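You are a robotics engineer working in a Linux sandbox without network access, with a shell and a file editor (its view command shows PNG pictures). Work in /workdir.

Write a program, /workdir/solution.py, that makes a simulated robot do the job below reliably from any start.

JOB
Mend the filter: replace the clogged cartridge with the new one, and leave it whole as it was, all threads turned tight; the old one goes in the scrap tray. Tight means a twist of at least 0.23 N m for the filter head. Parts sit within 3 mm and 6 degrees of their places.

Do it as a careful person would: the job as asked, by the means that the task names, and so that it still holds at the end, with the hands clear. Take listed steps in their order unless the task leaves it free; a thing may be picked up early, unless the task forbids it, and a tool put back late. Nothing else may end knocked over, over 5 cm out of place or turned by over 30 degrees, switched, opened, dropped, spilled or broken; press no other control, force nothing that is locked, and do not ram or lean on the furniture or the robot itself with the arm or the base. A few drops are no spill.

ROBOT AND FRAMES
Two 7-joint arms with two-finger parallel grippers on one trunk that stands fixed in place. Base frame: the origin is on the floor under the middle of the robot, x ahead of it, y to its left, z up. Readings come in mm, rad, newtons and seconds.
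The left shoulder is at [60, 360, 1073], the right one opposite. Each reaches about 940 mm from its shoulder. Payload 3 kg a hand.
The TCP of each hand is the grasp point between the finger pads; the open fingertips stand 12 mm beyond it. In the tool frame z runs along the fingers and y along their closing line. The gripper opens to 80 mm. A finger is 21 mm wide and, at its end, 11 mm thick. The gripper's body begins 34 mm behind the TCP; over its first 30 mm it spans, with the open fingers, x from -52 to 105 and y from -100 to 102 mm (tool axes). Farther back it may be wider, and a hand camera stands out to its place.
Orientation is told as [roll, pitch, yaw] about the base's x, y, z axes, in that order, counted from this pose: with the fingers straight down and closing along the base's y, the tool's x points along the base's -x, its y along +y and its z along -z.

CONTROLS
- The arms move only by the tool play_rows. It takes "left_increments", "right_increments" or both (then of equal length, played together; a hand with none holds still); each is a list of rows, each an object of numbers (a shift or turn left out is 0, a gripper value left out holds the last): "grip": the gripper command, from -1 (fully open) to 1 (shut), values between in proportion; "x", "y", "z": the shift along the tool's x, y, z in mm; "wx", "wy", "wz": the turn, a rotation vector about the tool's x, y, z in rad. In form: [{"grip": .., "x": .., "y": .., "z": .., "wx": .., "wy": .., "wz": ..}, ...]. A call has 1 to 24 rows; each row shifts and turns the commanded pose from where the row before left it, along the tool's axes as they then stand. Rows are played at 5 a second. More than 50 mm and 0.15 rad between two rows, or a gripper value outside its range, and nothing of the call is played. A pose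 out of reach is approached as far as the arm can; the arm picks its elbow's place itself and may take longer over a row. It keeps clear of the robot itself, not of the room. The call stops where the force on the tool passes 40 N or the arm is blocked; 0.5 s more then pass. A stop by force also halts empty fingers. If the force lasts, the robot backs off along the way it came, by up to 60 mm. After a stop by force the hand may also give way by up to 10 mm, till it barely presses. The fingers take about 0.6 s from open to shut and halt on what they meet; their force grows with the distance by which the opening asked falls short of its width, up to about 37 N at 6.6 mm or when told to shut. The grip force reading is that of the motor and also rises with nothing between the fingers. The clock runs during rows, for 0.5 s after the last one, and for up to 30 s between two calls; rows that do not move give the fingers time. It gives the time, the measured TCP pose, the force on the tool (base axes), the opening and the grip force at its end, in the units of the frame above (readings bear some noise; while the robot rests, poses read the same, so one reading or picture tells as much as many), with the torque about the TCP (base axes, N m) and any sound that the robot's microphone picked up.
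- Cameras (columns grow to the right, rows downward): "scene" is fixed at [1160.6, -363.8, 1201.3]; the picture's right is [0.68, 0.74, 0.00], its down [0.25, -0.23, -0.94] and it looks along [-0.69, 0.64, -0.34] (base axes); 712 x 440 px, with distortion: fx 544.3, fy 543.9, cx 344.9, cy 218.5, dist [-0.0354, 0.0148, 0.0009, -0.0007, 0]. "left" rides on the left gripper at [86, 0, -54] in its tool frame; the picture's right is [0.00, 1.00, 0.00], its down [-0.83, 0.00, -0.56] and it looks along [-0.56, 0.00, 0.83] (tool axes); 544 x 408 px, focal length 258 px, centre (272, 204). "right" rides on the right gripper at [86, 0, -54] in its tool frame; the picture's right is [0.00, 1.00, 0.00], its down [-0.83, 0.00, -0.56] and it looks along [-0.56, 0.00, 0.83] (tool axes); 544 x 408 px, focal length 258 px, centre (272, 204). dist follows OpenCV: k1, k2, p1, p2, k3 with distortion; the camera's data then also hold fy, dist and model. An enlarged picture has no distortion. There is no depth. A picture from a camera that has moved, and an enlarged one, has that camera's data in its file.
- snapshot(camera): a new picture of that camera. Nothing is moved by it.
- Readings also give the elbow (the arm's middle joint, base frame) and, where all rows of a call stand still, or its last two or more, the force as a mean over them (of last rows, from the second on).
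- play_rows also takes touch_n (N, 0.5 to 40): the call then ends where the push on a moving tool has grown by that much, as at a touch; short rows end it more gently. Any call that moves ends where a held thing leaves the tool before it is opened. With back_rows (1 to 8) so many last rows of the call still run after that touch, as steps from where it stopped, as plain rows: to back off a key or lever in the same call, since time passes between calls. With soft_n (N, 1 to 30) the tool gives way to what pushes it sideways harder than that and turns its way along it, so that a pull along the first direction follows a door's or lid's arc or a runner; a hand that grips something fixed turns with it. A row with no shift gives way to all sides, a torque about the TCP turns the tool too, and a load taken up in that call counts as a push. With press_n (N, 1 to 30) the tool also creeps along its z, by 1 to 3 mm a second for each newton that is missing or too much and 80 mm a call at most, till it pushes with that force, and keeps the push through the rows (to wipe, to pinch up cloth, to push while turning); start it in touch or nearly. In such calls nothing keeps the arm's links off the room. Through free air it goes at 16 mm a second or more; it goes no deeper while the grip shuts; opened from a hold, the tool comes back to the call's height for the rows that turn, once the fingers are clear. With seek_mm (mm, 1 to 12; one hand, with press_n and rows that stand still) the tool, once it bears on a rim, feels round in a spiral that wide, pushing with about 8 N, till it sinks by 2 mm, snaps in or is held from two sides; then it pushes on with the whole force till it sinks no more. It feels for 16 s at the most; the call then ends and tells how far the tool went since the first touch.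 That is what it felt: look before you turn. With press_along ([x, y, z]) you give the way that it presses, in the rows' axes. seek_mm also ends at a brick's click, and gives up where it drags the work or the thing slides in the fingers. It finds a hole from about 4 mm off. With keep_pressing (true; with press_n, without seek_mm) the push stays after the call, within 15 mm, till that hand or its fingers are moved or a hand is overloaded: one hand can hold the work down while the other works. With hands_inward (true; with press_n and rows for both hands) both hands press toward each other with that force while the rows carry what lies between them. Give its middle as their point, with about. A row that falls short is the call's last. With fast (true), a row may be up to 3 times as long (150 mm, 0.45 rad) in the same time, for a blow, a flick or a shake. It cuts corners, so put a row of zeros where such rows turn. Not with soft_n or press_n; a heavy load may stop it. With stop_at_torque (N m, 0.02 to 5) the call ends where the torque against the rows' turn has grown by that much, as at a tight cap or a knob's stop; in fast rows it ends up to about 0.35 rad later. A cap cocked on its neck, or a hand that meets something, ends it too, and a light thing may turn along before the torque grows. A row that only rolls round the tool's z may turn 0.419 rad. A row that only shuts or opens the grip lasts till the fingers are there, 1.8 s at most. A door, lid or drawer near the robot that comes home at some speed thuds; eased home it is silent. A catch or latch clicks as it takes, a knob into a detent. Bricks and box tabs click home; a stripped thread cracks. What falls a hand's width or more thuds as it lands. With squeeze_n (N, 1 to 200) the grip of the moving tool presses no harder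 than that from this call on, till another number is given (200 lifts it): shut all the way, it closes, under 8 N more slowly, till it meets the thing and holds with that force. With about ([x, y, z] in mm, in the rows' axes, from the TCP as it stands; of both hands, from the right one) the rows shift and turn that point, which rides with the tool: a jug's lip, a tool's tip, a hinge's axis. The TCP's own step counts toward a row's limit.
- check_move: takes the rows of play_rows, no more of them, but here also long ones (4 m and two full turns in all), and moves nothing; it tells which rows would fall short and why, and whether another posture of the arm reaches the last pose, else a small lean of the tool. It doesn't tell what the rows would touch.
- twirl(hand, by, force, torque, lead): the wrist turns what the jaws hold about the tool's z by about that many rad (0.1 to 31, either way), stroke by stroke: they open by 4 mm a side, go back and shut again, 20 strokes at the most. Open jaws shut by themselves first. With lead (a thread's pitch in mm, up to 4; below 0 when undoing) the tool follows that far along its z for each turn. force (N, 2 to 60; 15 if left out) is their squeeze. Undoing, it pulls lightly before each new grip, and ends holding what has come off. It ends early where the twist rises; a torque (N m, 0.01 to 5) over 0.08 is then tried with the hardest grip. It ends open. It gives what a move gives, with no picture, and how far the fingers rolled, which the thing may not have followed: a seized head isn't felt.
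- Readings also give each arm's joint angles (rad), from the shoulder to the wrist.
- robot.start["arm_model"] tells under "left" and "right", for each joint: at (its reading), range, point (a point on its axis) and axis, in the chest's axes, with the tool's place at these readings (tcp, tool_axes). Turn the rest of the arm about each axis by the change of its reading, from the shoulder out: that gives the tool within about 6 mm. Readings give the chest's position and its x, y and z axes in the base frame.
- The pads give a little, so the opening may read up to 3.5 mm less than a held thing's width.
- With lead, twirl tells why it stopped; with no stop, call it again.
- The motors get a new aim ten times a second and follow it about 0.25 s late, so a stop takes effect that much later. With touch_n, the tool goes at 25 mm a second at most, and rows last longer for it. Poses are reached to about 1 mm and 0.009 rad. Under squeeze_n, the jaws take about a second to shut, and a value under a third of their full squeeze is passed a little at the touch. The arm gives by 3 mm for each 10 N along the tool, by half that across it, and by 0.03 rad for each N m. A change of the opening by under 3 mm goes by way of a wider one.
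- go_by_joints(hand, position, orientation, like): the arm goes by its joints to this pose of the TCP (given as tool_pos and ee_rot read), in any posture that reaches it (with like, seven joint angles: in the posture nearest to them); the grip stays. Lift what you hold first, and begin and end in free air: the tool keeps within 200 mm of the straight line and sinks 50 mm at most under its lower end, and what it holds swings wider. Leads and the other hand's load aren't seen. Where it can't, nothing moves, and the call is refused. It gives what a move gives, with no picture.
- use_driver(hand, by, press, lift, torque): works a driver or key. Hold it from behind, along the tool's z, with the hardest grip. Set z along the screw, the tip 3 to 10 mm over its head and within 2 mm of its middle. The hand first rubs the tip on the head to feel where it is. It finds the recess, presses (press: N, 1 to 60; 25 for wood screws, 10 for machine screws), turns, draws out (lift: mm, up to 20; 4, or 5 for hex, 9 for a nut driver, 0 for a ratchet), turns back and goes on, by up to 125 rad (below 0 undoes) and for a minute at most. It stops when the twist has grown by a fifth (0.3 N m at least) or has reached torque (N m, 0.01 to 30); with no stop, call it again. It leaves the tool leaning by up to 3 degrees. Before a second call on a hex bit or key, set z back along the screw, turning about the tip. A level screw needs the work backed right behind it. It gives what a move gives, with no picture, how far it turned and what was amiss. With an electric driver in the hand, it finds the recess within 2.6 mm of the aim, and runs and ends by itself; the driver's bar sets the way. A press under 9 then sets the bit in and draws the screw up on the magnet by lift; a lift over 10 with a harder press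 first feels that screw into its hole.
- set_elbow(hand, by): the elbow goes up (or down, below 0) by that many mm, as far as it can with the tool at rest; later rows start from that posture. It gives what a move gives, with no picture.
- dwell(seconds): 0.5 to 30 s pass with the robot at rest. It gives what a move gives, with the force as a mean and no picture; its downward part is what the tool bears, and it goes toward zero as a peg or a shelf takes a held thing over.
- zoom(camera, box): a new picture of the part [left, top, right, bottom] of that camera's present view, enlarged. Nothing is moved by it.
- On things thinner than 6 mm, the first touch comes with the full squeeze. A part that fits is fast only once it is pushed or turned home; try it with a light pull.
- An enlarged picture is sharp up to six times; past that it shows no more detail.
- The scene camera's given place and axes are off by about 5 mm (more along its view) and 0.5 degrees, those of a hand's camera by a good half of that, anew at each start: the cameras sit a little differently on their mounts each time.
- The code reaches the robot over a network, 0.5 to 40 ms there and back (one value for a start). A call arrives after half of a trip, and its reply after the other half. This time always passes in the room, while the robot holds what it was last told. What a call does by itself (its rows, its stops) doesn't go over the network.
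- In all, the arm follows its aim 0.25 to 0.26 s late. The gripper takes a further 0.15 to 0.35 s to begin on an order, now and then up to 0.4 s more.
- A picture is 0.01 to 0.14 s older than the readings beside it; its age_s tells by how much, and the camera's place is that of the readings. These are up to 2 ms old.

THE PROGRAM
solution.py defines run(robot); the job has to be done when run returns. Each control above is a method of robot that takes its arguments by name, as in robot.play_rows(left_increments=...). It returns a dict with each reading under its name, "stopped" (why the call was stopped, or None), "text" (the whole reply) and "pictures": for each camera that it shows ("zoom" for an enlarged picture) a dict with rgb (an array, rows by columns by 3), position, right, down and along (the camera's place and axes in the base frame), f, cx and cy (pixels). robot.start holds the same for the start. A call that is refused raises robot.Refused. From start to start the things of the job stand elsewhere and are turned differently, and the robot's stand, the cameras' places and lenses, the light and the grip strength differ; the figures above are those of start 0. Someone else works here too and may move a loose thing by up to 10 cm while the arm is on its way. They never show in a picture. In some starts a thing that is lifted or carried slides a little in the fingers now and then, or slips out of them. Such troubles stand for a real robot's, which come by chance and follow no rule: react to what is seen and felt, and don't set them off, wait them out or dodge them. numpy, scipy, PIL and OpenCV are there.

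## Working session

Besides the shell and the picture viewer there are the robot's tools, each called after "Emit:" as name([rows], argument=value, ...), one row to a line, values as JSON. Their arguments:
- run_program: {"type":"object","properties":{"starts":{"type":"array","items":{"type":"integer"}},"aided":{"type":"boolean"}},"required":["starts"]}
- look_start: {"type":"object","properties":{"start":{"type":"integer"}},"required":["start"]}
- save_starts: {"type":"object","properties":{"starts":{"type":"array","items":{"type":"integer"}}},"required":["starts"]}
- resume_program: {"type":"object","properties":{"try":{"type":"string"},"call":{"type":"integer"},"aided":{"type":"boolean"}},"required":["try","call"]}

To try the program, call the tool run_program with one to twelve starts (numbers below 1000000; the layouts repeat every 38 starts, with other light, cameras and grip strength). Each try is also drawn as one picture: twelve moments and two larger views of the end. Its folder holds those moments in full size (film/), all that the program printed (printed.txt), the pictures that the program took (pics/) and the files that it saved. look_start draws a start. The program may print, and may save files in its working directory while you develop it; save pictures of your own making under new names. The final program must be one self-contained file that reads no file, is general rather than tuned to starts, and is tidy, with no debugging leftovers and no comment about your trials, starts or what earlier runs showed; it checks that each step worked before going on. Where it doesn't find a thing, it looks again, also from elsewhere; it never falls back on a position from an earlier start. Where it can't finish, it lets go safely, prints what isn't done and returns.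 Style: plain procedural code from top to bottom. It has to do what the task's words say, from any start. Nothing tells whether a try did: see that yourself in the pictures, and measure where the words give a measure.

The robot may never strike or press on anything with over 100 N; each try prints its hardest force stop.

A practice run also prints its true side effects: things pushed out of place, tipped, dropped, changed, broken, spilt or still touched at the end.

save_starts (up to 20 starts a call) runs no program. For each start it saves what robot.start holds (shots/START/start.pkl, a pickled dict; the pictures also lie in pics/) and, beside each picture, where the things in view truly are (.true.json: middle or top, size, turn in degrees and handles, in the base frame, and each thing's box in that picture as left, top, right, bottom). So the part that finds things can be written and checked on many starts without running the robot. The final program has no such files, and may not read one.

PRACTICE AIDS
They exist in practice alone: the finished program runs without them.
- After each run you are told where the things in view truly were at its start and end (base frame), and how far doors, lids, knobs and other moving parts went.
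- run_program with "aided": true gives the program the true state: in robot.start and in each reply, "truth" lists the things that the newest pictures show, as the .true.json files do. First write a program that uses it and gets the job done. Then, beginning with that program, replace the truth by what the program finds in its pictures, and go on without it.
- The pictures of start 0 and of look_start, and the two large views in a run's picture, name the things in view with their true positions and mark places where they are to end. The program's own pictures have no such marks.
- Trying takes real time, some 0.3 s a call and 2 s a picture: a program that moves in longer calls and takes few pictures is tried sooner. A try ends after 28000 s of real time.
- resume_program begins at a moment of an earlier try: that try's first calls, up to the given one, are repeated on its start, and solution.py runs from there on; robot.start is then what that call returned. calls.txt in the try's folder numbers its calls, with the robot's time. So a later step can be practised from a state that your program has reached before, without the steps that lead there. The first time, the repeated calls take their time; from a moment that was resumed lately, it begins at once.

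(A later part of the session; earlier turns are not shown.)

```bash
cd /workdir && cat runs/018_start21/out.txt | cut -c1-220 | head -230
```

```text
   0.0  survey 
   0.0   first_sight counter 767.5 tray [ 633.3 -150.   780. ] err [ 23.3  15.  -12. ] dyaw 0.0 tilt 0/0 <<<< | filter [701.6  -5.4 888.5] err [ -7.4   2.6 -12.5] dyaw 13.0 tilt 0/0 <<<< | new [595.3  68.3 817.5] err [  
  39.7   calibrate right counter 779.8 mount [-1.5  1.1  1.1] [-0.  -0.1 -0. ] [709.3  -7.7 900.8] err [ 0.3  0.3 -0.2] dyaw 0.6 tilt 0/0 [0.86, 0.86] [5s]
  43.3   front_edge 485.27594294886353 
  45.2   front_edge 485.27594294886353 
  48.7   locate #5 new [595.4  68.  829.8] err [ 0.4  0.  -0.2] tilt 0/0 [1.0] 
  51.2   locate #6 tray [ 608.9 -167.1  792.3] err [-1.1 -2.1  0.3] dyaw 0.2 tilt 0/0 [0.87] 
  54.2  survey bare 3893 scene [-0.5  1.4 -8.9] 
  54.2  shift filter at_the_edge
  59.7   locate #8 filter [709.1  -7.9 900.8] err [ 0.1  0.1 -0.2] dyaw 0.3 tilt 0/0 [0.87] 
  72.7   seize filter r [708.9  -7.8 903.4] yaw -0.22 lean 0.00 w 24.1 dz 0.3 
  72.7   route to [532.1 -30.  903.1] n 14 z [17, 17, 17, 17, 17] 
  77.1   slide #11 filter [532.3 -31.3 917.3] err [ 0.3 -0.4  0.3] dyaw 0.3 tilt 0/0 True True [ 0.4  0.1 -0.3] [-0.4  0.1  0.2] 
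  80.5   release r [532.4 -29.3 903.6] yaw -0.22 lean 0.00 w 24.1 ['filter [532.6 -29.3 901.3]']
  84.5   locate #12 filter [531.5 -29.1 900.8] err [-0.5 -0.1 -0.2] dyaw 0.8 tilt 0/0 [0.85] 
  99.2  calibrate left counter 779.8 mount [ 0.9 -0.4  1.8] [ 0.1  0.  -0. ] [530.9 -29.7 900.8] err [-1.2 -0.7 -0.2] dyaw 1.1 tilt 0/0 [0.89, 0.89] [4s]
  99.2  clamp filter
 122.6   locate #16 filter [532.3 -30.3 900.8] err [ 0.3 -1.3 -0.2] dyaw 2.1 tilt 0/0 [0.7] 
 132.7   locate #18 filter [532.3 -31.2 900.8] err [ 0.3 -1.2 -0.2] dyaw 0.9 tilt 0/0 [0.76] 
 142.9  clamp l [529.8 -30.  823.8] yaw -0.00 lean 1.43 w 55.4 elbows 405 
 142.9  undo_thread 
 295.8  undo_thread r [532.2 -30.  927.2] yaw 2.96 lean 0.00 w 24.2 turned 2 
 302.0  route to [645.4 -30.  838.1] n 11 z [119, 119, 92, 22] 
 307.2  slide #20 head [645.6 -30.5 852.1] err [-0.5 -0.5  0.1] dyaw 0.1 tilt 0/0 True True [-0.  -0.3  0.8] [-0.1  0.2 -0.3] 
 312.8  release r [645.3 -30.2 838.1] yaw 2.93 lean 0.00 w 24.2 ['head [645.2 -30.2 835.8]']
 317.0  locate #21 head [646.1 -30.9 835.8] err [ 0.1 -0.9 -0.2] dyaw 0.6 tilt 0/0 [0.85] 
 317.0  shift old in_the_tray
 335.4   locate #22 old [532.3 -29.8 834.8] err [ 0.3  0.2 -0.2] tilt 0/0 [1.0] 
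 349.8   seize old r [533.1 -29.9 874.1] yaw 0.39 lean 0.00 w 40.8 dz 0.3 
 349.8   route to [ 609.5 -167.1  873.1] n 13 z [88, 88, 36, 36, 36] 
 352.5   !! shift Trouble('a part slipped out of the fingers')
 352.5  let_go 
 356.5  look_over 
 358.0   locate #25 head [645.2 -30.9 835.8] err [-0.8 -0.9 -0.2] dyaw 1.1 tilt 0/0 [0.75] 
 360.1   locate #26 tray [ 608.3 -166.9  792.3] err [-1.7 -1.9  0.3] dyaw 0.2 tilt 0/0 [1.0] 
 365.7   locate #27 new [594.9  67.3 829.8] err [-0.1 -0.7 -0.2] tilt 0/0 [1.0] 
 371.7   locate #28 bowl [530.7 -29.  818.8] err [-0.3 -1.  -0.2] tilt 0/0 [0.5] 
 373.0   locate #29 old [531.2 -28.9 834.8] err [ 0.2 -0.9 -0.2] tilt 0/0 [1.0] 
 373.0  shift old in_the_tray
 377.9   locate #30 old [531.3 -28.4 834.8] err [ 0.3 -0.4 -0.2] tilt 0/0 [1.0] 
 392.2   seize old r [532.3 -28.1 873.6] yaw 0.39 lean 0.00 w 40.9 dz -0.2 
 392.2   route to [ 609.3 -166.7  872.6] n 13 z [88, 88, 36, 36, 36] 
 394.6   !! shift Trouble('a part slipped out of the fingers')
 394.6  let_go 
 398.8  look_over 
 400.4   locate #33 head [645.  -31.5 835.8] err [-1.  -1.5 -0.2] dyaw 0.5 tilt 0/0 [0.84] 
 402.2   locate #34 tray [ 608.1 -166.9  792.3] err [-1.9 -1.9  0.3] dyaw 0.1 tilt 0/0 [0.97] 
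 407.9   locate #35 new [595.   67.6 829.8] err [ 0.  -0.4 -0.2] tilt 0/0 [1.0] 
 413.9   locate #36 bowl [530.8 -28.8 818.8] err [-0.2 -0.8 -0.2] tilt 0/0 [0.52] 
 415.2   locate #37 old [531.4 -29.  834.8] err [-0.6 -0.  -0.2] tilt 0/0 [1.0] 
 415.2  shift old in_the_tray
 420.2   locate #38 old [531.8 -28.8 834.8] err [-0.2  0.2 -0.2] tilt 0/0 [1.0] 
 430.3   seize old r [531.6 -28.4 873.9] yaw 0.39 lean 0.01 w 40.7 dz 0.1 
 430.3   route to [ 608.  -166.7  872.9] n 13 z [88, 88, 36, 36, 36] 
 437.0   slide #41 old [ 607.9 -167.   869.5] err [-0.1  0.  -0.5] tilt 0/0 True True [ 0.8 -0.3  0. ] [-0.   1.6  0.1] 
 437.0   locate #41 tray [ 607.4 -166.5  792.3] err [-2.6 -1.5  0.3] dyaw 0.3 tilt 0/0 [0.59] 
 441.6   release r [ 607.8 -167.   872.9] yaw 0.21 lean 0.01 w 40.7 ['old [ 607.8 -167.3  833.8]']
 445.8   locate #42 old [ 607.7 -167.4  833.8] err [-0.3 -0.4 -0.2] tilt 0/0 [1.0] 
 445.8  shift new in_the_bowl
 452.4   locate #43 new [595.4  68.3 829.8] err [ 0.4  0.3 -0.2] tilt 0/0 [1.0] 
 462.4   seize new r [595.6  68.  868.8] yaw 0.78 lean 0.01 w 41.3 dz 0.0 
 462.4   route to [530.6 -28.7 873.8] n 10 z [11, 11, 87, 87] 
 467.0   slide #46 new [530.9 -30.1 922.6] err [-0.1 -0.1 -0.4] tilt 0/0 True True [ 0.1 -0.6  0.1] [-0.1  1.8 -0. ] 
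 467.0   locate #46 bowl [530.9 -29.9 818.8] err [-0.1 -0.9 -0.2] tilt 0/0 [0.5] 
 475.6   release r [530.5 -29.3 873.7] yaw 0.78 lean 0.01 w 41.3 ['new [530.7 -29.3 834.7]']
 479.8   locate #47 new [530.8 -29.1 834.8] err [ 0.8 -0.1 -0.2] tilt 0/0 [1.0] 
 479.8   locate #47 bowl [530.4 -30.2 818.8] err [-0.6 -1.2 -0.2] tilt 0/0 [0.54] 
 479.8  shift head on_the_bowl
 488.9   locate #48 head [646.  -30.5 835.8] err [-0.  -0.5 -0.2] dyaw 0.4 tilt 0/0 [0.87] 
 498.6   seize head r [646.1 -29.4 838.2] yaw 2.93 lean 0.00 w 24.2 dz 0.1 
 498.6   route to [530.3 -30.2 911.1] n 17 z [-55, -55, -45, -45, 46, 46] 
 505.5   slide #51 head [530.2 -31.8 954.8] err [ 0.1  0.1 -0.2] dyaw -0.4 tilt 0/0 True True [ 0.1  0.4 -0.8] [-0.  -0.2 -0.1] 
 505.5   locate #51 bowl [531.  -29.3 818.8] err [-0.  -0.3 -0.2] tilt 0/0 [0.3, 0.34] 
 512.1   release r [531.4 -28.7 911. ] yaw 2.96 lean 0.00 w 24.2 ['head [531.5 -28.7 908.7]']
 516.5   locate #52 head [533.  -29.8 910.6] err [ 0.7 -0.8  1.6] dyaw 0.6 tilt 1/0 [0.89] 
 516.5  clamp head
 531.8   locate #53 head [530.8 -29.1 908.9] err [-1.2 -0.1 -0.1] dyaw 0.0 tilt 0/0 [0.84] 
 543.8   locate #55 head [531.  -29.1 908.6] err [-0.1 -0.1 -0.4] dyaw -0.2 tilt 0/0 [0.84] 
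 556.5  clamp l [528.1 -29.1 823.2] yaw 0.01 lean 1.43 w 55.2 elbows 332 
 556.5  tighten_thread turned 2.0 z 908.7
 573.6   seek r [530.4 -32.2 910.9] yaw -0.18 lean 0.01 w 23.9 turned 2.0
 756.5   STOP stopped in row 18 (right hand): the torque grew by the amount asked; the commanded pose is now the measured one
 756.5   twist -1.54 True T -0.20 turned 18.2 z 901.4 
 757.5   STOP stopped in row 2 (right hand): the torque grew by the amount asked; the commanded pose is now the measured one
 757.5   twist -0.31 True T -0.21 turned 16.2 z 901.3 
 776.1   STOP stopped in row 2 (right hand): the torque grew by the amount asked; the commanded pose is now the measured one
 776.1   twist -1.60 True T -0.16 turned 14.1 z 901.3 
 777.0   STOP stopped in row 2 (right hand): the torque grew by the amount asked; the commanded pose is now the measured one
 777.0   twist -1.60 True T -0.24 turned 12.1 z 901.2 
 777.9   STOP stopped in row 2 (right hand): the torque grew by the amount asked; the commanded pose is now the measured one
 777.9   twist -1.60 True T -0.24 turned 10.4 z 901.2 
 778.8   STOP stopped in row 2 (right hand): the torque grew by the amount asked; the commanded pose is now the measured one
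 778.8   twist -1.60 True T -0.29 turned 8.6 z 901.1 
 779.7   STOP stopped in row 2 (right hand): the torque grew by the amount asked; the commanded pose is now the measured one
 779.7   twist -1.60 True T -0.20 turned 7.0 z 901.1 
 780.6   STOP stopped in row 2 (right hand): the torque grew by the amount asked; the commanded pose is now the measured one
 780.6   twist -1.60 True T -0.28 turned 5.5 z 901.1 
 781.5   STOP stopped in row 2 (right hand): the torque grew by the amount asked; the commanded pose is now the measured one
 781.5   twist -1.60 True T -0.29 turned 3.5 z 901.1 
 782.4   STOP stopped in row 2 (right hand): the torque grew by the amount asked; the commanded pose is now the measured one
 782.4   twist -1.60 True T -0.23 turned 1.9 z 901.1 
 783.3   STOP stopped in row 2 (right hand): the torque grew by the amount asked; the commanded pose is now the measured one
 783.3   twist -1.60 True T -0.30 turned 0.3 z 901.1 
 784.2   STOP stopped in row 2 (right hand): the torque grew by the amount asked; the commanded pose is now the measured one
 784.2   twist -1.60 True T -0.28 turned -1.4 z 901.0 
 785.1   STOP stopped in row 2 (right hand): the torque grew by the amount asked; the commanded pose is now the measured one
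 785.1   twist -1.60 True T -0.26 turned -3.0 z 901.0 
 786.0   STOP stopped in row 2 (right hand): the torque grew by the amount asked; the commanded pose is now the measured one
 786.0   twist -1.60 True T -0.20 turned -4.6 z 901.0 
 786.9   STOP stopped in row 2 (right hand): the torque grew by the amount asked; the commanded pose is now the measured one
 786.9   twist -1.60 True T -0.16 turned -6.1 z 901.0 
 787.8   STOP stopped in row 2 (right hand): the torque grew by the amount asked; the commanded pose is now the measured one
 787.8   twist -1.60 True T -0.17 turned -7.2 z 901.0 
 788.6   STOP stopped in row 2 (right hand): the torque grew by the amount asked; the commanded pose is now the measured one
 788.6   twist -1.60 True T -0.19 turned -8.3 z 901.0 
 789.5   STOP stopped in row 2 (right hand): the torque grew by the amount asked; the commanded pose is now the measured one
 789.5   twist -1.60 True T -0.24 turned -9.7 z 901.2 
 790.4   STOP stopped in row 2 (right hand): the torque grew by the amount asked; the commanded pose is now the measured one
 790.4   twist -1.60 True T -0.26 turned -11.8 z 901.1 
 791.3   STOP stopped in row 2 (right hand): the torque grew by the amount asked; the commanded pose is now the measured one
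 791.3   twist -1.60 True T -0.22 turned -13.5 z 901.1 
 792.2   STOP stopped in row 2 (right hand): the torque grew by the amount asked; the commanded pose is now the measured one
 792.2   twist -1.60 True T -0.02 turned -14.9 z 901.1 
 793.1   STOP stopped in row 2 (right hand): the torque grew by the amount asked; the commanded pose is now the measured one
 793.1   twist -1.60 True T 0.03 turned -15.3 z 901.1 
 793.9   STOP stopped in row 2 (right hand): the torque grew by the amount asked; the commanded pose is now the measured one
 793.9   twist -1.60 True T -0.02 turned -15.8 z 901.1 
 794.8   STOP stopped in row 2 (right hand): the torque grew by the amount asked; the commanded pose is now the measured one
 794.8   twist -1.60 True T 0.15 turned -16.3 z 900.9 
 796.1  tighten_thread True elbows 302 torque 0.52 z 900.9 turned -17.3 
 796.1  undo_thread 
 946.7  undo_thread r [531.6 -29.4 927.5] yaw 2.96 lean 0.01 w 24.1 turned 2 
 950.4  tighten_thread turned 1.8 z 909.1
 967.5   seek r [532.5 -31.2 911.4] yaw 2.96 lean 0.01 w 24.1 turned 1.9
1008.7   STOP stopped in row 21 (right hand): the arm was blocked (arm near the other arm); the commanded pose is now the measured one
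1008.7   twist -1.54 True T -0.04 turned 8.8 z 906.3 
1033.4   STOP stopped in row 11 (left hand): the arm was blocked (arm near the other arm); the commanded pose is now the measured one
1033.4   twist -1.60 True T 0.01 turned -122.4 z 905.4 
1034.6   STOP stopped in row 4 (left hand): the arm was blocked (arm near the other arm); the commanded pose is now the measured one
1034.6   twist -1.00 True T -0.01 turned -130.5 z 905.3 
1035.4   STOP stopped in row 2 (left hand): the arm was blocked (arm near the other arm); the commanded pose is now the measured one
1035.4   twist -0.86 True T -0.04 turned -130.8 z 905.3 
1036.2   STOP stopped in row 2 (left hand): the arm was blocked (arm near the other arm); the commanded pose is now the measured one
1036.2   twist -0.86 True T -0.03 turned -131.1 z 905.2 
1037.7   STOP stopped in row 5 (left hand): the arm was blocked (arm near the other arm); the commanded pose is now the measured one
1037.7   twist -0.85 True T -0.02 turned -145.3 z 905.2 
1039.7   STOP stopped in row 8 (left hand): the arm was blocked (arm near the other arm); the commanded pose is now the measured one
1039.7   twist -0.60 True T -0.07 turned -168.5 z 905.2 
1128.6   STOP stopped in row 19 (right hand): the torque grew by the amount asked; the commanded pose is now the measured one
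1128.6   twist -1.60 True T -0.12 turned 17.5 z 901.1 
1129.5   STOP stopped in row 2 (right hand): the torque grew by the amount asked; the commanded pose is now the measured one
1129.5   twist -0.30 True T -0.21 turned 16.0 z 901.0 
1149.2   STOP stopped in row 2 (right hand): the torque grew by the amount asked; the commanded pose is now the measured one
1149.2   twist -1.60 True T -0.07 turned 14.9 z 901.1 
1150.0   STOP stopped in row 2 (right hand): the torque grew by the amount asked; the commanded pose is now the measured one
1150.0   twist -1.60 True T -0.21 turned 13.3 z 901.1 
1150.9   STOP stopped in row 2 (right hand): the torque grew by the amount asked; the commanded pose is now the measured one
1150.9   twist -1.60 True T -0.24 turned 11.5 z 901.0 
1151.8   STOP stopped in row 2 (right hand): the torque grew by the amount asked; the commanded pose is now the measured one
1151.8   twist -1.60 True T -0.35 turned 9.4 z 901.0 
1152.8   STOP stopped in row 2 (right hand): the torque grew by the amount asked; the commanded pose is now the measured one
1152.8   twist -1.60 True T -0.24 turned 7.5 z 901.0 
1153.7   STOP stopped in row 2 (right hand): the torque grew by the amount asked; the commanded pose is now the measured one
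1153.7   twist -1.60 True T -0.24 turned 5.9 z 901.0 
1154.6   STOP stopped in row 2 (right hand): the torque grew by the amount asked; the commanded pose is now the measured one
1154.6   twist -1.60 True T -0.29 turned 3.9 z 901.0 
1155.5   STOP stopped in row 2 (right hand): the torque grew by the amount asked; the commanded pose is now the measured one
1155.5   twist -1.60 True T -0.32 turned 2.1 z 901.0 
1156.4   STOP stopped in row 2 (right hand): the torque grew by the amount asked; the commanded pose is now the measured one
1156.4   twist -1.60 True T -0.25 turned 0.2 z 900.9 
1157.3   STOP stopped in row 2 (right hand): the torque grew by the amount asked; the commanded pose is now the measured one
1157.3   twist -1.60 True T -0.31 turned -1.8 z 900.9 
1158.2   STOP stopped in row 2 (right hand): the torque grew by the amount asked; the commanded pose is now the measured one
1158.2   twist -1.60 True T -0.20 turned -3.6 z 901.2 
1159.1   STOP stopped in row 2 (right hand): the torque grew by the amount asked; the commanded pose is now the measured one
1159.1   twist -1.60 True T -0.07 turned -4.4 z 901.2 
1159.9   STOP stopped in row 2 (right hand): the torque grew by the amount asked; the commanded pose is now the measured one
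1159.9   twist -1.60 True T -0.08 turned -4.9 z 901.2 
1160.8   STOP stopped in row 2 (right hand): the torque grew by the amount asked; the commanded pose is now the measured one
1160.8   twist -1.60 True T 0.11 turned -5.4 z 901.2 
1161.6   STOP stopped in row 2 (right hand): the torque grew by the amount asked; the commanded pose is now the measured one
1161.6   twist -1.60 True T -0.01 turned -5.9 z 901.2 
1162.4   STOP stopped in row 2 (right hand): the torque grew by the amount asked; the commanded pose is now the measured one
1162.4   twist -1.60 True T 0.10 turned -6.3 z 901.1 
1163.3   STOP stopped in row 2 (right hand): the torque grew by the amount asked; the commanded pose is now the measured one
1163.3   twist -1.60 True T 0.04 turned -7.0 z 901.0 
1164.1   STOP stopped in row 2 (right hand): the torque grew by the amount asked; the commanded pose is now the measured one
1164.1   twist -1.60 True T 0.09 turned -7.2 z 901.0 
1165.0   STOP stopped in row 2 (right hand): the torque grew by the amount asked; the commanded pose is now the measured one
1165.0   twist -1.60 True T 0.10 turned -7.9 z 901.0 
1165.8   STOP stopped in row 2 (right hand): the torque grew by the amount asked; the commanded pose is now the measured one
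1165.8   twist -1.60 True T 0.00 turned -8.6 z 901.0 
1166.6   STOP stopped in row 2 (right hand): the torque grew by the amount asked; the commanded pose is now the measured one
1166.6   twist -1.60 True T -0.06 turned -8.9 z 901.0 
1167.4   STOP stopped in row 2 (right hand): the torque grew by the amount asked; the commanded pose is now the measured one
1167.4   twist -1.60 True T 0.14 turned -9.4 z 901.1 
1168.8  tighten_thread True elbows 303 torque 0.45 z 901.1 turned -10.4 
1168.8  undo_thread 
1322.2  undo_thread r [531.6 -29.4 927.8] yaw 2.97 lean 0.00 w 24.3 turned 2 
1325.7  tighten_thread turned 1.7 z 912.0
1343.0   seek r [526.6 -33.6 911.2] yaw 2.95 lean 0.01 w 24.3 turned 1.0
1382.3   STOP stopped in row 10 (left hand): the arm was blocked (arm near the other arm); the commanded pose is now the measured one
1382.3   twist -1.54 True T -0.02 turned 52.8 z 906.8 
1383.0   STOP stopped in row 1 (left hand): the arm was blocked (arm near the other arm); the commanded pose is now the measured one
1383.0   twist -0.92 True T -0.07 turned 52.7 z 906.9 
1383.6   STOP stopped in row 1 (left hand): the arm was blocked (arm near the other arm); the commanded pose is now the measured one
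1383.6   twist -0.92 True T 0.04 turned 52.7 z 906.9 
1384.2   STOP stopped in row 1 (left hand): the arm was blocked (arm near the other arm); the commanded pose is now the measured one
1384.2   twist -0.92 True T 0.06 turned 52.7 z 906.9 
1384.8   STOP stopped in row 1 (left hand): the arm was blocked (arm near the other arm); the commanded pose is now the measured one
1384.8   twist -0.92 True T 0.04 turned 52.7 z 906.9 
1385.4   STOP stopped in row 1 (left hand): the arm was blocked (arm near the other arm); the commanded pose is now the measured one
1385.4   twist -0.92 True T 0.06 turned 52.7 z 906.9 
1386.1   STOP stopped in row 1 (left hand): the arm was blocked (arm near the other arm); the commanded pose is now the measured one
1386.1   twist -0.92 True T -0.06 turned 52.7 z 906.9 
1386.7   STOP stopped in row 1 (left hand): the arm was blocked (arm near the other arm); the commanded pose is now the measured one
1386.7   twist -0.92 True T 0.01 turned 52.7 z 906.9 
1387.3   STOP stopped in row 1 (left hand): the arm was blocked (arm near the other arm); the commanded pose is now the measured one
1387.3   twist -0.92 True T 0.01 turned 52.8 z 906.9 
1388.0   STOP stopped in row 1 (left hand): the arm was blocked (arm near the other arm); the commanded pose is now the measured one
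1388.0   twist -0.92 True T -0.02 turned 52.7 z 906.9 
1388.7   STOP stopped in row 1 (left hand): the arm was blocked (arm near the other arm); the commanded pose is now the measured one
1388.7   twist -0.92 True T -0.02 turned 52.7 z 906.9 
1389.4   STOP stopped in row 1 (left hand): the arm was blocked (arm near the other arm); the commanded pose is now the measured one
1389.4   twist -0.92 True T 0.03 turned 52.7 z 906.9 
1390.0   STOP stopped in row 1 (left hand): the arm was blocked (arm near the other arm); the commanded pose is now the measured one
1390.0   twist -0.92 True T -0.06 turned 52.7 z 906.9 
1390.6   STOP stopped in row 1 (left hand): the arm was blocked (arm near the other arm); the commanded pose is now the measured one
1390.6   twist -0.92 True T -0.03 turned 52.7 z 906.9 
1391.2   STOP stopped in row 1 (left hand): the arm was blocked (arm near the other arm); the commanded pose is now the measured one
```

```bash
cd /workdir && python3 - <<'E'
import re
for run in ('018_start21','018_start0'):
    print(run)
    last=None
    for l in open(f'runs/{run}/verbose.txt'):
        e=re.findall(r'e\[([^\]]*)\]',l)
        if len(e)==2:
            t=float(l.split()[0])
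            if t>1100: break
            if last is None or t-last>25:
                last=t
                q=re.findall(r'q7 (\S+)',l)
                ps=re.findall(r'\| [lr] \[([^\]]*)\] (\S+)',l)
                print(t,l.split()[1],e,q,ps)
E
cat kin.py | head -60; sed -n 1,80p runs/018_start21/calls.txt | cut -c1-150 | tail -30
```

```text
018_start21
115.9 left [' 114.  136. 1305.', ' -80. -315. 1365.'] ['-3.346', '-0.11'] [('431.8, -29.0, 849.1', '0.026'), ('396.5, -358.6, 1117.0', '-0.002')]
141.8 right [' 163.  115. 1265.', ' 219. -277. 1345.'] ['-3.321', '-2.243'] [('529.8, -30.2, 823.8', '-0.016'), ('533.3, -29.8, 903.2', '2.932')]
168.0 right [' 159.  115. 1264.', ' 224. -296. 1347.'] ['-3.321', '-2.217'] [('529.7, -30.2, 823.8', '-0.021'), ('531.9, -30.7, 906.0', '2.963')]
194.0 right [' 162.  115. 1266.', ' 232. -301. 1345.'] ['-3.32', '-2.176'] [('529.5, -30.2, 823.8', '-0.012'), ('531.8, -30.1, 906.1', '2.965')]
219.1 right [' 160.  113. 1264.', ' 237. -310. 1344.'] ['-3.321', '-2.14'] [('530.1, -30.3, 823.5', '-0.021'), ('532.4, -30.1, 908.3', '2.962')]
249.5 right [' 158.  116. 1265.', ' 201. -287. 1358.'] ['-3.323', '0.859'] [('530.0, -30.3, 823.5', '-0.025'), ('531.2, -29.1, 940.9', '-0.176')]
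277.3 right [' 161.  116. 1266.', ' 202. -291. 1360.'] ['-3.323', '0.862'] [('530.7, -30.5, 824.3', '-0.014'), ('532.1, -30.1, 942.0', '-0.174')]
307.2 right [' 111.  229. 1367.', ' 328. -323. 1253.'] ['-3.314', '-2.084'] [('407.7, 80.3, 899.0', '0.01'), ('645.7, -30.5, 854.4', '2.934')]
528.9 left [' 117.  137. 1305.', ' -48. -539. 1323.'] ['-3.358', '0.466'] [('434.0, -31.3, 851.1', '0.003'), ('397.3, -359.9, 1119.1', '-0.002')]
555.4 right [' 160.  117. 1264.', ' 160. -204. 1340.'] ['-3.328', '0.538'] [('528.1, -29.1, 823.2', '-0.03'), ('530.7, -29.3, 911.0', '-0.176')]
583.2 right [' 160.  112. 1261.', ' 153. -226. 1355.'] ['-3.325', '-2.545'] [('528.2, -29.2, 823.4', '-0.016'), ('529.8, -34.0, 940.7', '2.965')]
609.4 right [' 160.  116. 1264.', ' 133. -165. 1325.'] ['-3.327', '0.421'] [('528.0, -29.0, 823.3', '-0.014'), ('532.3, -30.0, 910.0', '-0.204')]
639.4 right [' 160.  114. 1267.', ' 133. -168. 1325.'] ['-3.328', '0.435'] [('527.4, -29.6, 823.4', '-0.022'), ('530.8, -30.5, 908.7', '-0.206')]
667.1 right [' 158.  116. 1265.', ' 138. -169. 1327.'] ['-3.327', '0.449'] [('527.8, -29.1, 823.2', '0.005'), ('531.7, -29.3, 907.1', '-0.208')]
694.6 right [' 159.  112. 1265.', ' 143. -174. 1330.'] ['-3.328', '0.464'] [('527.8, -29.8, 823.1', '-0.009'), ('531.4, -30.2, 906.1', '-0.213')]
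719.8 right [' 162.  115. 1265.', ' 146. -184. 1333.'] ['-3.327', '-1.04'] [('527.7, -29.4, 823.2', '0.004'), ('530.8, -28.4, 905.2', '1.326')]
745.9 right [' 158.  116. 1266.', ' 166. -206. 1342.'] ['-3.327', '-2.553'] [('528.5, -28.8, 823.1', '0.022'), ('531.0, -29.5, 904.5', '2.939')]
772.0 right [' 158.  113. 1263.', ' 160. -208. 1343.'] ['-3.32', '-2.833'] [('527.7, -29.7, 822.9', '0.007'), ('531.1, -29.2, 913.7', '-3.072')]
797.2 right [' 158.  118. 1273.', ' 146. -174. 1330.'] ['-3.229', '-2.358'] [('524.6, -30.1, 823.0', '-0.131'), ('532.0, -31.8, 903.2', '2.611')]
827.9 right [' 157.  119. 1268.', ' 115. -161. 1326.'] ['-3.229', '0.382'] [('524.2, -30.0, 823.0', '-0.134'), ('531.7, -29.2, 938.5', '-0.185')]
854.7 right [' 158.  118. 1270.', ' 134. -166. 1327.'] ['-3.229', '0.401'] [('524.2, -30.1, 823.1', '-0.134'), ('531.4, -29.7, 916.4', '-0.176')]
880.7 right [' 160.  119. 1270.', ' 128. -164. 1325.'] ['-3.229', '0.396'] [('524.4, -30.0, 822.9', '-0.131'), ('530.2, -29.7, 917.8', '-0.177')]
905.8 right [' 160.  119. 1270.', ' 123. -161. 1323.'] ['-3.229', '0.391'] [('524.4, -29.9, 823.0', '-0.133'), ('530.2, -29.1, 919.1', '-0.182')]
931.3 right [' 157.  117. 1271.', ' 110. -159. 1323.'] ['-3.224', '0.374'] [('523.7, -30.4, 823.7', '-0.101'), ('530.9, -29.0, 940.9', '-0.176')]
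967.5 right [' 160.  121. 1273.', ' 154. -202. 1339.'] ['-3.227', '-2.623'] [('525.0, -30.0, 823.3', '-0.122'), ('532.5, -31.2, 911.4', '2.964')]
992.8 right [' 157.  121. 1270.', ' 155. -226. 1352.'] ['-3.22', '-2.501'] [('524.2, -29.6, 823.0', '-0.083'), ('531.4, -28.7, 939.6', '2.932')]
1018.1 right [' 156.  117. 1271.', ' 158. -223. 1353.'] ['-3.222', '-2.653'] [('523.4, -29.5, 822.8', '-0.115'), ('532.2, -30.0, 940.8', '3.084')]
1048.4 right [' 157.  118. 1272.', ' 156. -224. 1350.'] ['-3.22', '-2.714'] [('524.3, -28.5, 822.8', '-0.098'), ('530.2, -28.9, 939.7', '3.133')]
1076.0 right [' 157.  120. 1269.', ' 157. -222. 1352.'] ['-3.22', '-2.66'] [('524.3, -28.2, 822.7', '-0.096'), ('532.2, -29.5, 936.7', '3.067')]
018_start0
120.3 left [' 167.  167. 1314.', ' -46. -542. 1325.'] ['-3.119', '0.466'] [('531.1, 118.9, 850.8', '-0.028'), ('401.1, -360.2, 1120.4', '0.001')]
146.0 right [' 214.  144. 1261.', ' 252. -154. 1240.'] ['-3.074', '-1.58'] [('628.0, 119.5, 824.2', '-0.014'), ('631.4, 119.0, 934.5', '2.166')]
195.7 left [' 167.  169. 1315.', ' -39. -557. 1314.'] ['-3.119', '0.497'] [('527.3, 119.8, 847.9', '-0.008'), ('398.9, -361.4, 1116.5', '0.007')]
221.7 right [' 216.  149. 1263.', ' 245. -151. 1241.'] ['-3.065', '-1.655'] [('629.0, 117.3, 823.4', '0.037'), ('632.2, 118.4, 940.0', '2.211')]
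273.2 left [' 166.  169. 1315.', ' -32. -556. 1321.'] ['-3.124', '0.508'] [('530.9, 116.0, 851.2', '-0.004'), ('404.9, -357.2, 1116.2', '0.0')]
298.4 right [' 216.  144. 1262.', ' 253. -154. 1240.'] ['-3.089', '-1.632'] [('629.3, 114.8, 824.1', '-0.03'), ('632.9, 115.1, 930.0', '2.21')]
344.0 left [' 169.  168. 1315.', ' -39. -555. 1317.'] ['-3.122', '0.504'] [('528.7, 114.4, 849.3', '0.014'), ('400.4, -359.7, 1119.4', '0.002')]
369.7 right [' 219.  148. 1260.', ' 252. -156. 1240.'] ['-3.084', '-1.639'] [('629.4, 112.3, 823.9', '-0.014'), ('632.7, 111.6, 927.0', '2.213')]
417.8 left [' 167.  171. 1314.', ' -37. -551. 1322.'] ['-3.126', '0.504'] [('531.9, 110.9, 850.5', '0.035'), ('402.1, -356.6, 1115.4', '-0.002')]
443.5 right [' 217.  144. 1261.', ' 251. -158. 1242.'] ['-3.091', '-1.637'] [('629.6, 110.6, 823.8', '-0.016'), ('633.5, 110.7, 924.7', '2.204')]
491.6 left [' 168.  168. 1312.', ' -37. -560. 1314.'] ['-3.133', '0.506'] [('531.9, 110.7, 848.7', '0.004'), ('401.3, -366.6, 1119.0', '0.0')]
516.8 right [' 218.  145. 1262.', ' 309. -228. 1237.'] ['-3.089', '-1.333'] [('629.6, 108.4, 824.2', '0.02'), ('632.2, 107.9, 919.8', '2.208')]
547.9 right [' 219.  143. 1264.', ' 325. -238. 1222.'] ['-3.089', '-2.115'] [('630.7, 108.6, 824.4', '0.029'), ('632.2, 108.7, 905.2', '3.046')]
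573.1 right [' 217.  145. 1262.', ' 324. -238. 1225.'] ['-3.091', '-2.1'] [('630.2, 108.5, 824.5', '0.012'), ('631.2, 108.6, 906.6', '3.032')]
598.8 right [' 218.  145. 1260.', ' 316. -241. 1233.'] ['-3.089', '-2.112'] [('629.9, 108.5, 824.4', '0.016'), ('631.1, 108.3, 942.1', '3.03')]
624.6 right [' 216.  146. 1265.', ' 319. -238. 1223.'] ['-3.089', '-2.115'] [('630.0, 108.8, 824.2', '0.012'), ('630.7, 109.3, 908.9', '3.046')]
650.3 right [' 217.  150. 1264.', ' 321. -241. 1223.'] ['-3.093', '-2.112'] [('630.7, 108.0, 825.4', '0.013'), ('632.1, 108.0, 911.2', '3.039')]
680.4 right [' 219.  145. 1262.', ' 322. -239. 1228.'] ['-3.091', '-2.108'] [('631.1, 108.2, 824.4', '0.014'), ('632.8, 108.4, 912.2', '3.034')]
706.4 right [' 107.  231. 1366.', ' 286. -347. 1308.'] ['-3.32', '-1.66'] [('406.6, 78.8, 900.7', '0.002'), ('671.2, -155.6, 904.0', '2.175')]
864.5 left [' 164.  163. 1312.', ' -73. -265. 1357.'] ['-3.129', '-0.237'] [('527.3, 107.6, 848.7', '-0.026'), ('399.2, -358.2, 1122.4', '0.002')]
889.6 right [' 213.  143. 1263.', ' 294. -216. 1250.'] ['-3.082', '-1.389'] [('625.5, 108.6, 823.8', '0.038'), ('627.4, 108.9, 939.4', '2.208')]
919.5 right [' 214.  142. 1264.', ' 282. -190. 1249.'] ['-3.087', '0.131'] [('625.3, 107.1, 823.4', '0.003'), ('628.6, 107.5, 910.3', '0.581')]
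947.9 right [' 211.  142. 1263.', ' 290. -202. 1242.'] ['-3.086', '-0.639'] [('625.7, 108.4, 823.5', '0.017'), ('627.8, 108.6, 909.3', '1.412')]
973.3 right [' 211.  142. 1263.', ' 311. -229. 1234.'] ['-3.086', '-2.126'] [('625.7, 108.2, 823.6', '0.026'), ('628.1, 107.8, 908.8', '3.009')]
999.5 right [' 211.  142. 1263.', ' 306. -229. 1241.'] ['-3.084', '-2.122'] [('625.8, 108.7, 823.6', '0.028'), ('627.1, 109.0, 918.3', '3.007')]
1024.7 right [' 211.  142. 1263.', ' 309. -233. 1243.'] ['-3.084', '-2.128'] [('625.8, 108.7, 823.6', '0.026'), ('627.9, 107.2, 936.3', '3.005')]
1054.4 right [' 211.  142. 1263.', ' 306. -231. 1243.'] ['-3.084', '-2.133'] [('625.7, 108.5, 823.5', '0.031'), ('627.1, 108.1, 934.6', '3.014')]
1082.0 right [' 215.  144. 1264.', ' 306. -232. 1240.'] ['-3.084', '-2.142'] [('625.7, 108.4, 823.6', '0.036'), ('627.3, 108.5, 933.4', '3.019')]
from lib import *
import pickle
def rodr(a,t):
    K=np.array([[0,-a[2],a[1]],[a[2],0,-a[0]],[-a[1],a[0],0]])
    return np.eye(3)+np.sin(t)*K+(1-np.cos(t))*K@K
def fk(M,q,chest=np.array([0,0,1073.])):
    R=np.eye(3); t=chest.copy(); P=[];A=[]
    for i in range(7):
        a=np.array(M['axis'][i]); a=a/np.linalg.norm(a); p=np.array(M['point'][i])
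        P.append(R@p+t); A.append(R@a)
        Q=rodr(a,q[i]-M['at'][i]); t=t+R@(p-Q@p); R=R@Q
    return R@np.array(M['tcp'])+t, R@np.array(M['tool_axes']).T, np.array(P), np.array(A)
def ik(M,p,R,q,it=60,margin=0.05):
    lo,hi=np.array(M['range']).T; lo=lo+margin; hi=hi-margin; lo[3]=0.5; q=np.clip(np.array(q,float),lo,hi)
    for k in range(it):
        x,Rx_,P,A=fk(M,q)
        e=np.r_[(p-x)/300,Rot.from_matrix(R@Rx_.T).as_rotvec()]
        if np.linalg.norm(e)<2e-3: return q
        J=np.vstack([np.cross(A,x-P).T/300,A.T])
        dq=J.T@np.linalg.solve(J@J.T+0.003*np.eye(6),e)
        sat=((q<=lo)&(dq<0))|((q>=hi)&(dq>0))
        if sat.any():
            J[:,sat]=0; dq=J.T@np.linalg.solve(J@J.T+0.003*np.eye(6),e)
        q=np.clip(q+dq*min(1,0.5/np.abs(dq).max()),lo,hi)
def side(psi,t):
    z=np.array([np.cos(psi)*np.cos(t),np.sin(psi)*np.cos(t),-np.sin(t)]); y=np.array([-np.sin(psi),np.cos(psi),0])
    return np.stack([np.cross(y,z),y,z],1)
if __name__=='__main__':
    d=pickle.load(open('shots/0/start.pkl','rb'))
    rng=np.random.default_rng(0); np.set_printoptions(precision=2,suppress=True,linewidth=200)
    for h in ['left','right']:
      M=d['arm_model'][h]; lo,hi=np.array(M['range']).T; sg=1 if h=='left' else -1
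      for x in [540,740]:
        for y in [-100*sg,100*sg]:
          for psi in [0,-0.4*sg]:
            sol=[q for q in (ik(M,np.array([x,y,820.]),side(psi,0.12),rng.uniform(lo,hi)) for _ in range(40)) if q is not None]
            sol.sort(key=lambda q:-np.minimum(q-lo,hi-q).min())
            print(h,x,y,psi,len(sol))
            seen=set()
            for q in sol:
                key=(q[1]>0,q[5]>0.2,q[6]>0,q[4]>0)
                if key in seen or q[1]<0: continue
                seen.add(key); P=fk(M,q)[2]
                print('    ',q,'margin %.2f'%np.minimum(q-lo,hi-q).min(),'elbow',P[3].round(),'wrist',P[5].round())
51 95.0 s play_rows
52 95.0 s snapshot
53 99.2 s play_rows
54 99.2 s snapshot
55 108.2 s play_rows
56 109.5 s play_rows
57 114.2 s go_by_joints
58 115.9 s play_rows
59 121.3 s play_rows
60 122.6 s play_rows
61 122.6 s snapshot
62 122.8 s snapshot
63 124.1 s set_elbow
64 125.4 s play_rows
65 128.7 s play_rows
66 129.8 s play_rows
67 131.0 s play_rows
68 132.7 s play_rows
69 132.7 s snapshot
70 134.2 s play_rows
71 135.7 s play_rows
72 136.8 s play_rows
73 138.6 s play_rows
74 139.7 s play_rows
75 141.8 s play_rows
76 142.9 s play_rows
77 144.1 s play_rows
78 145.6 s play_rows
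79 150.9 s play_rows
80 151.7 s play_rows
```

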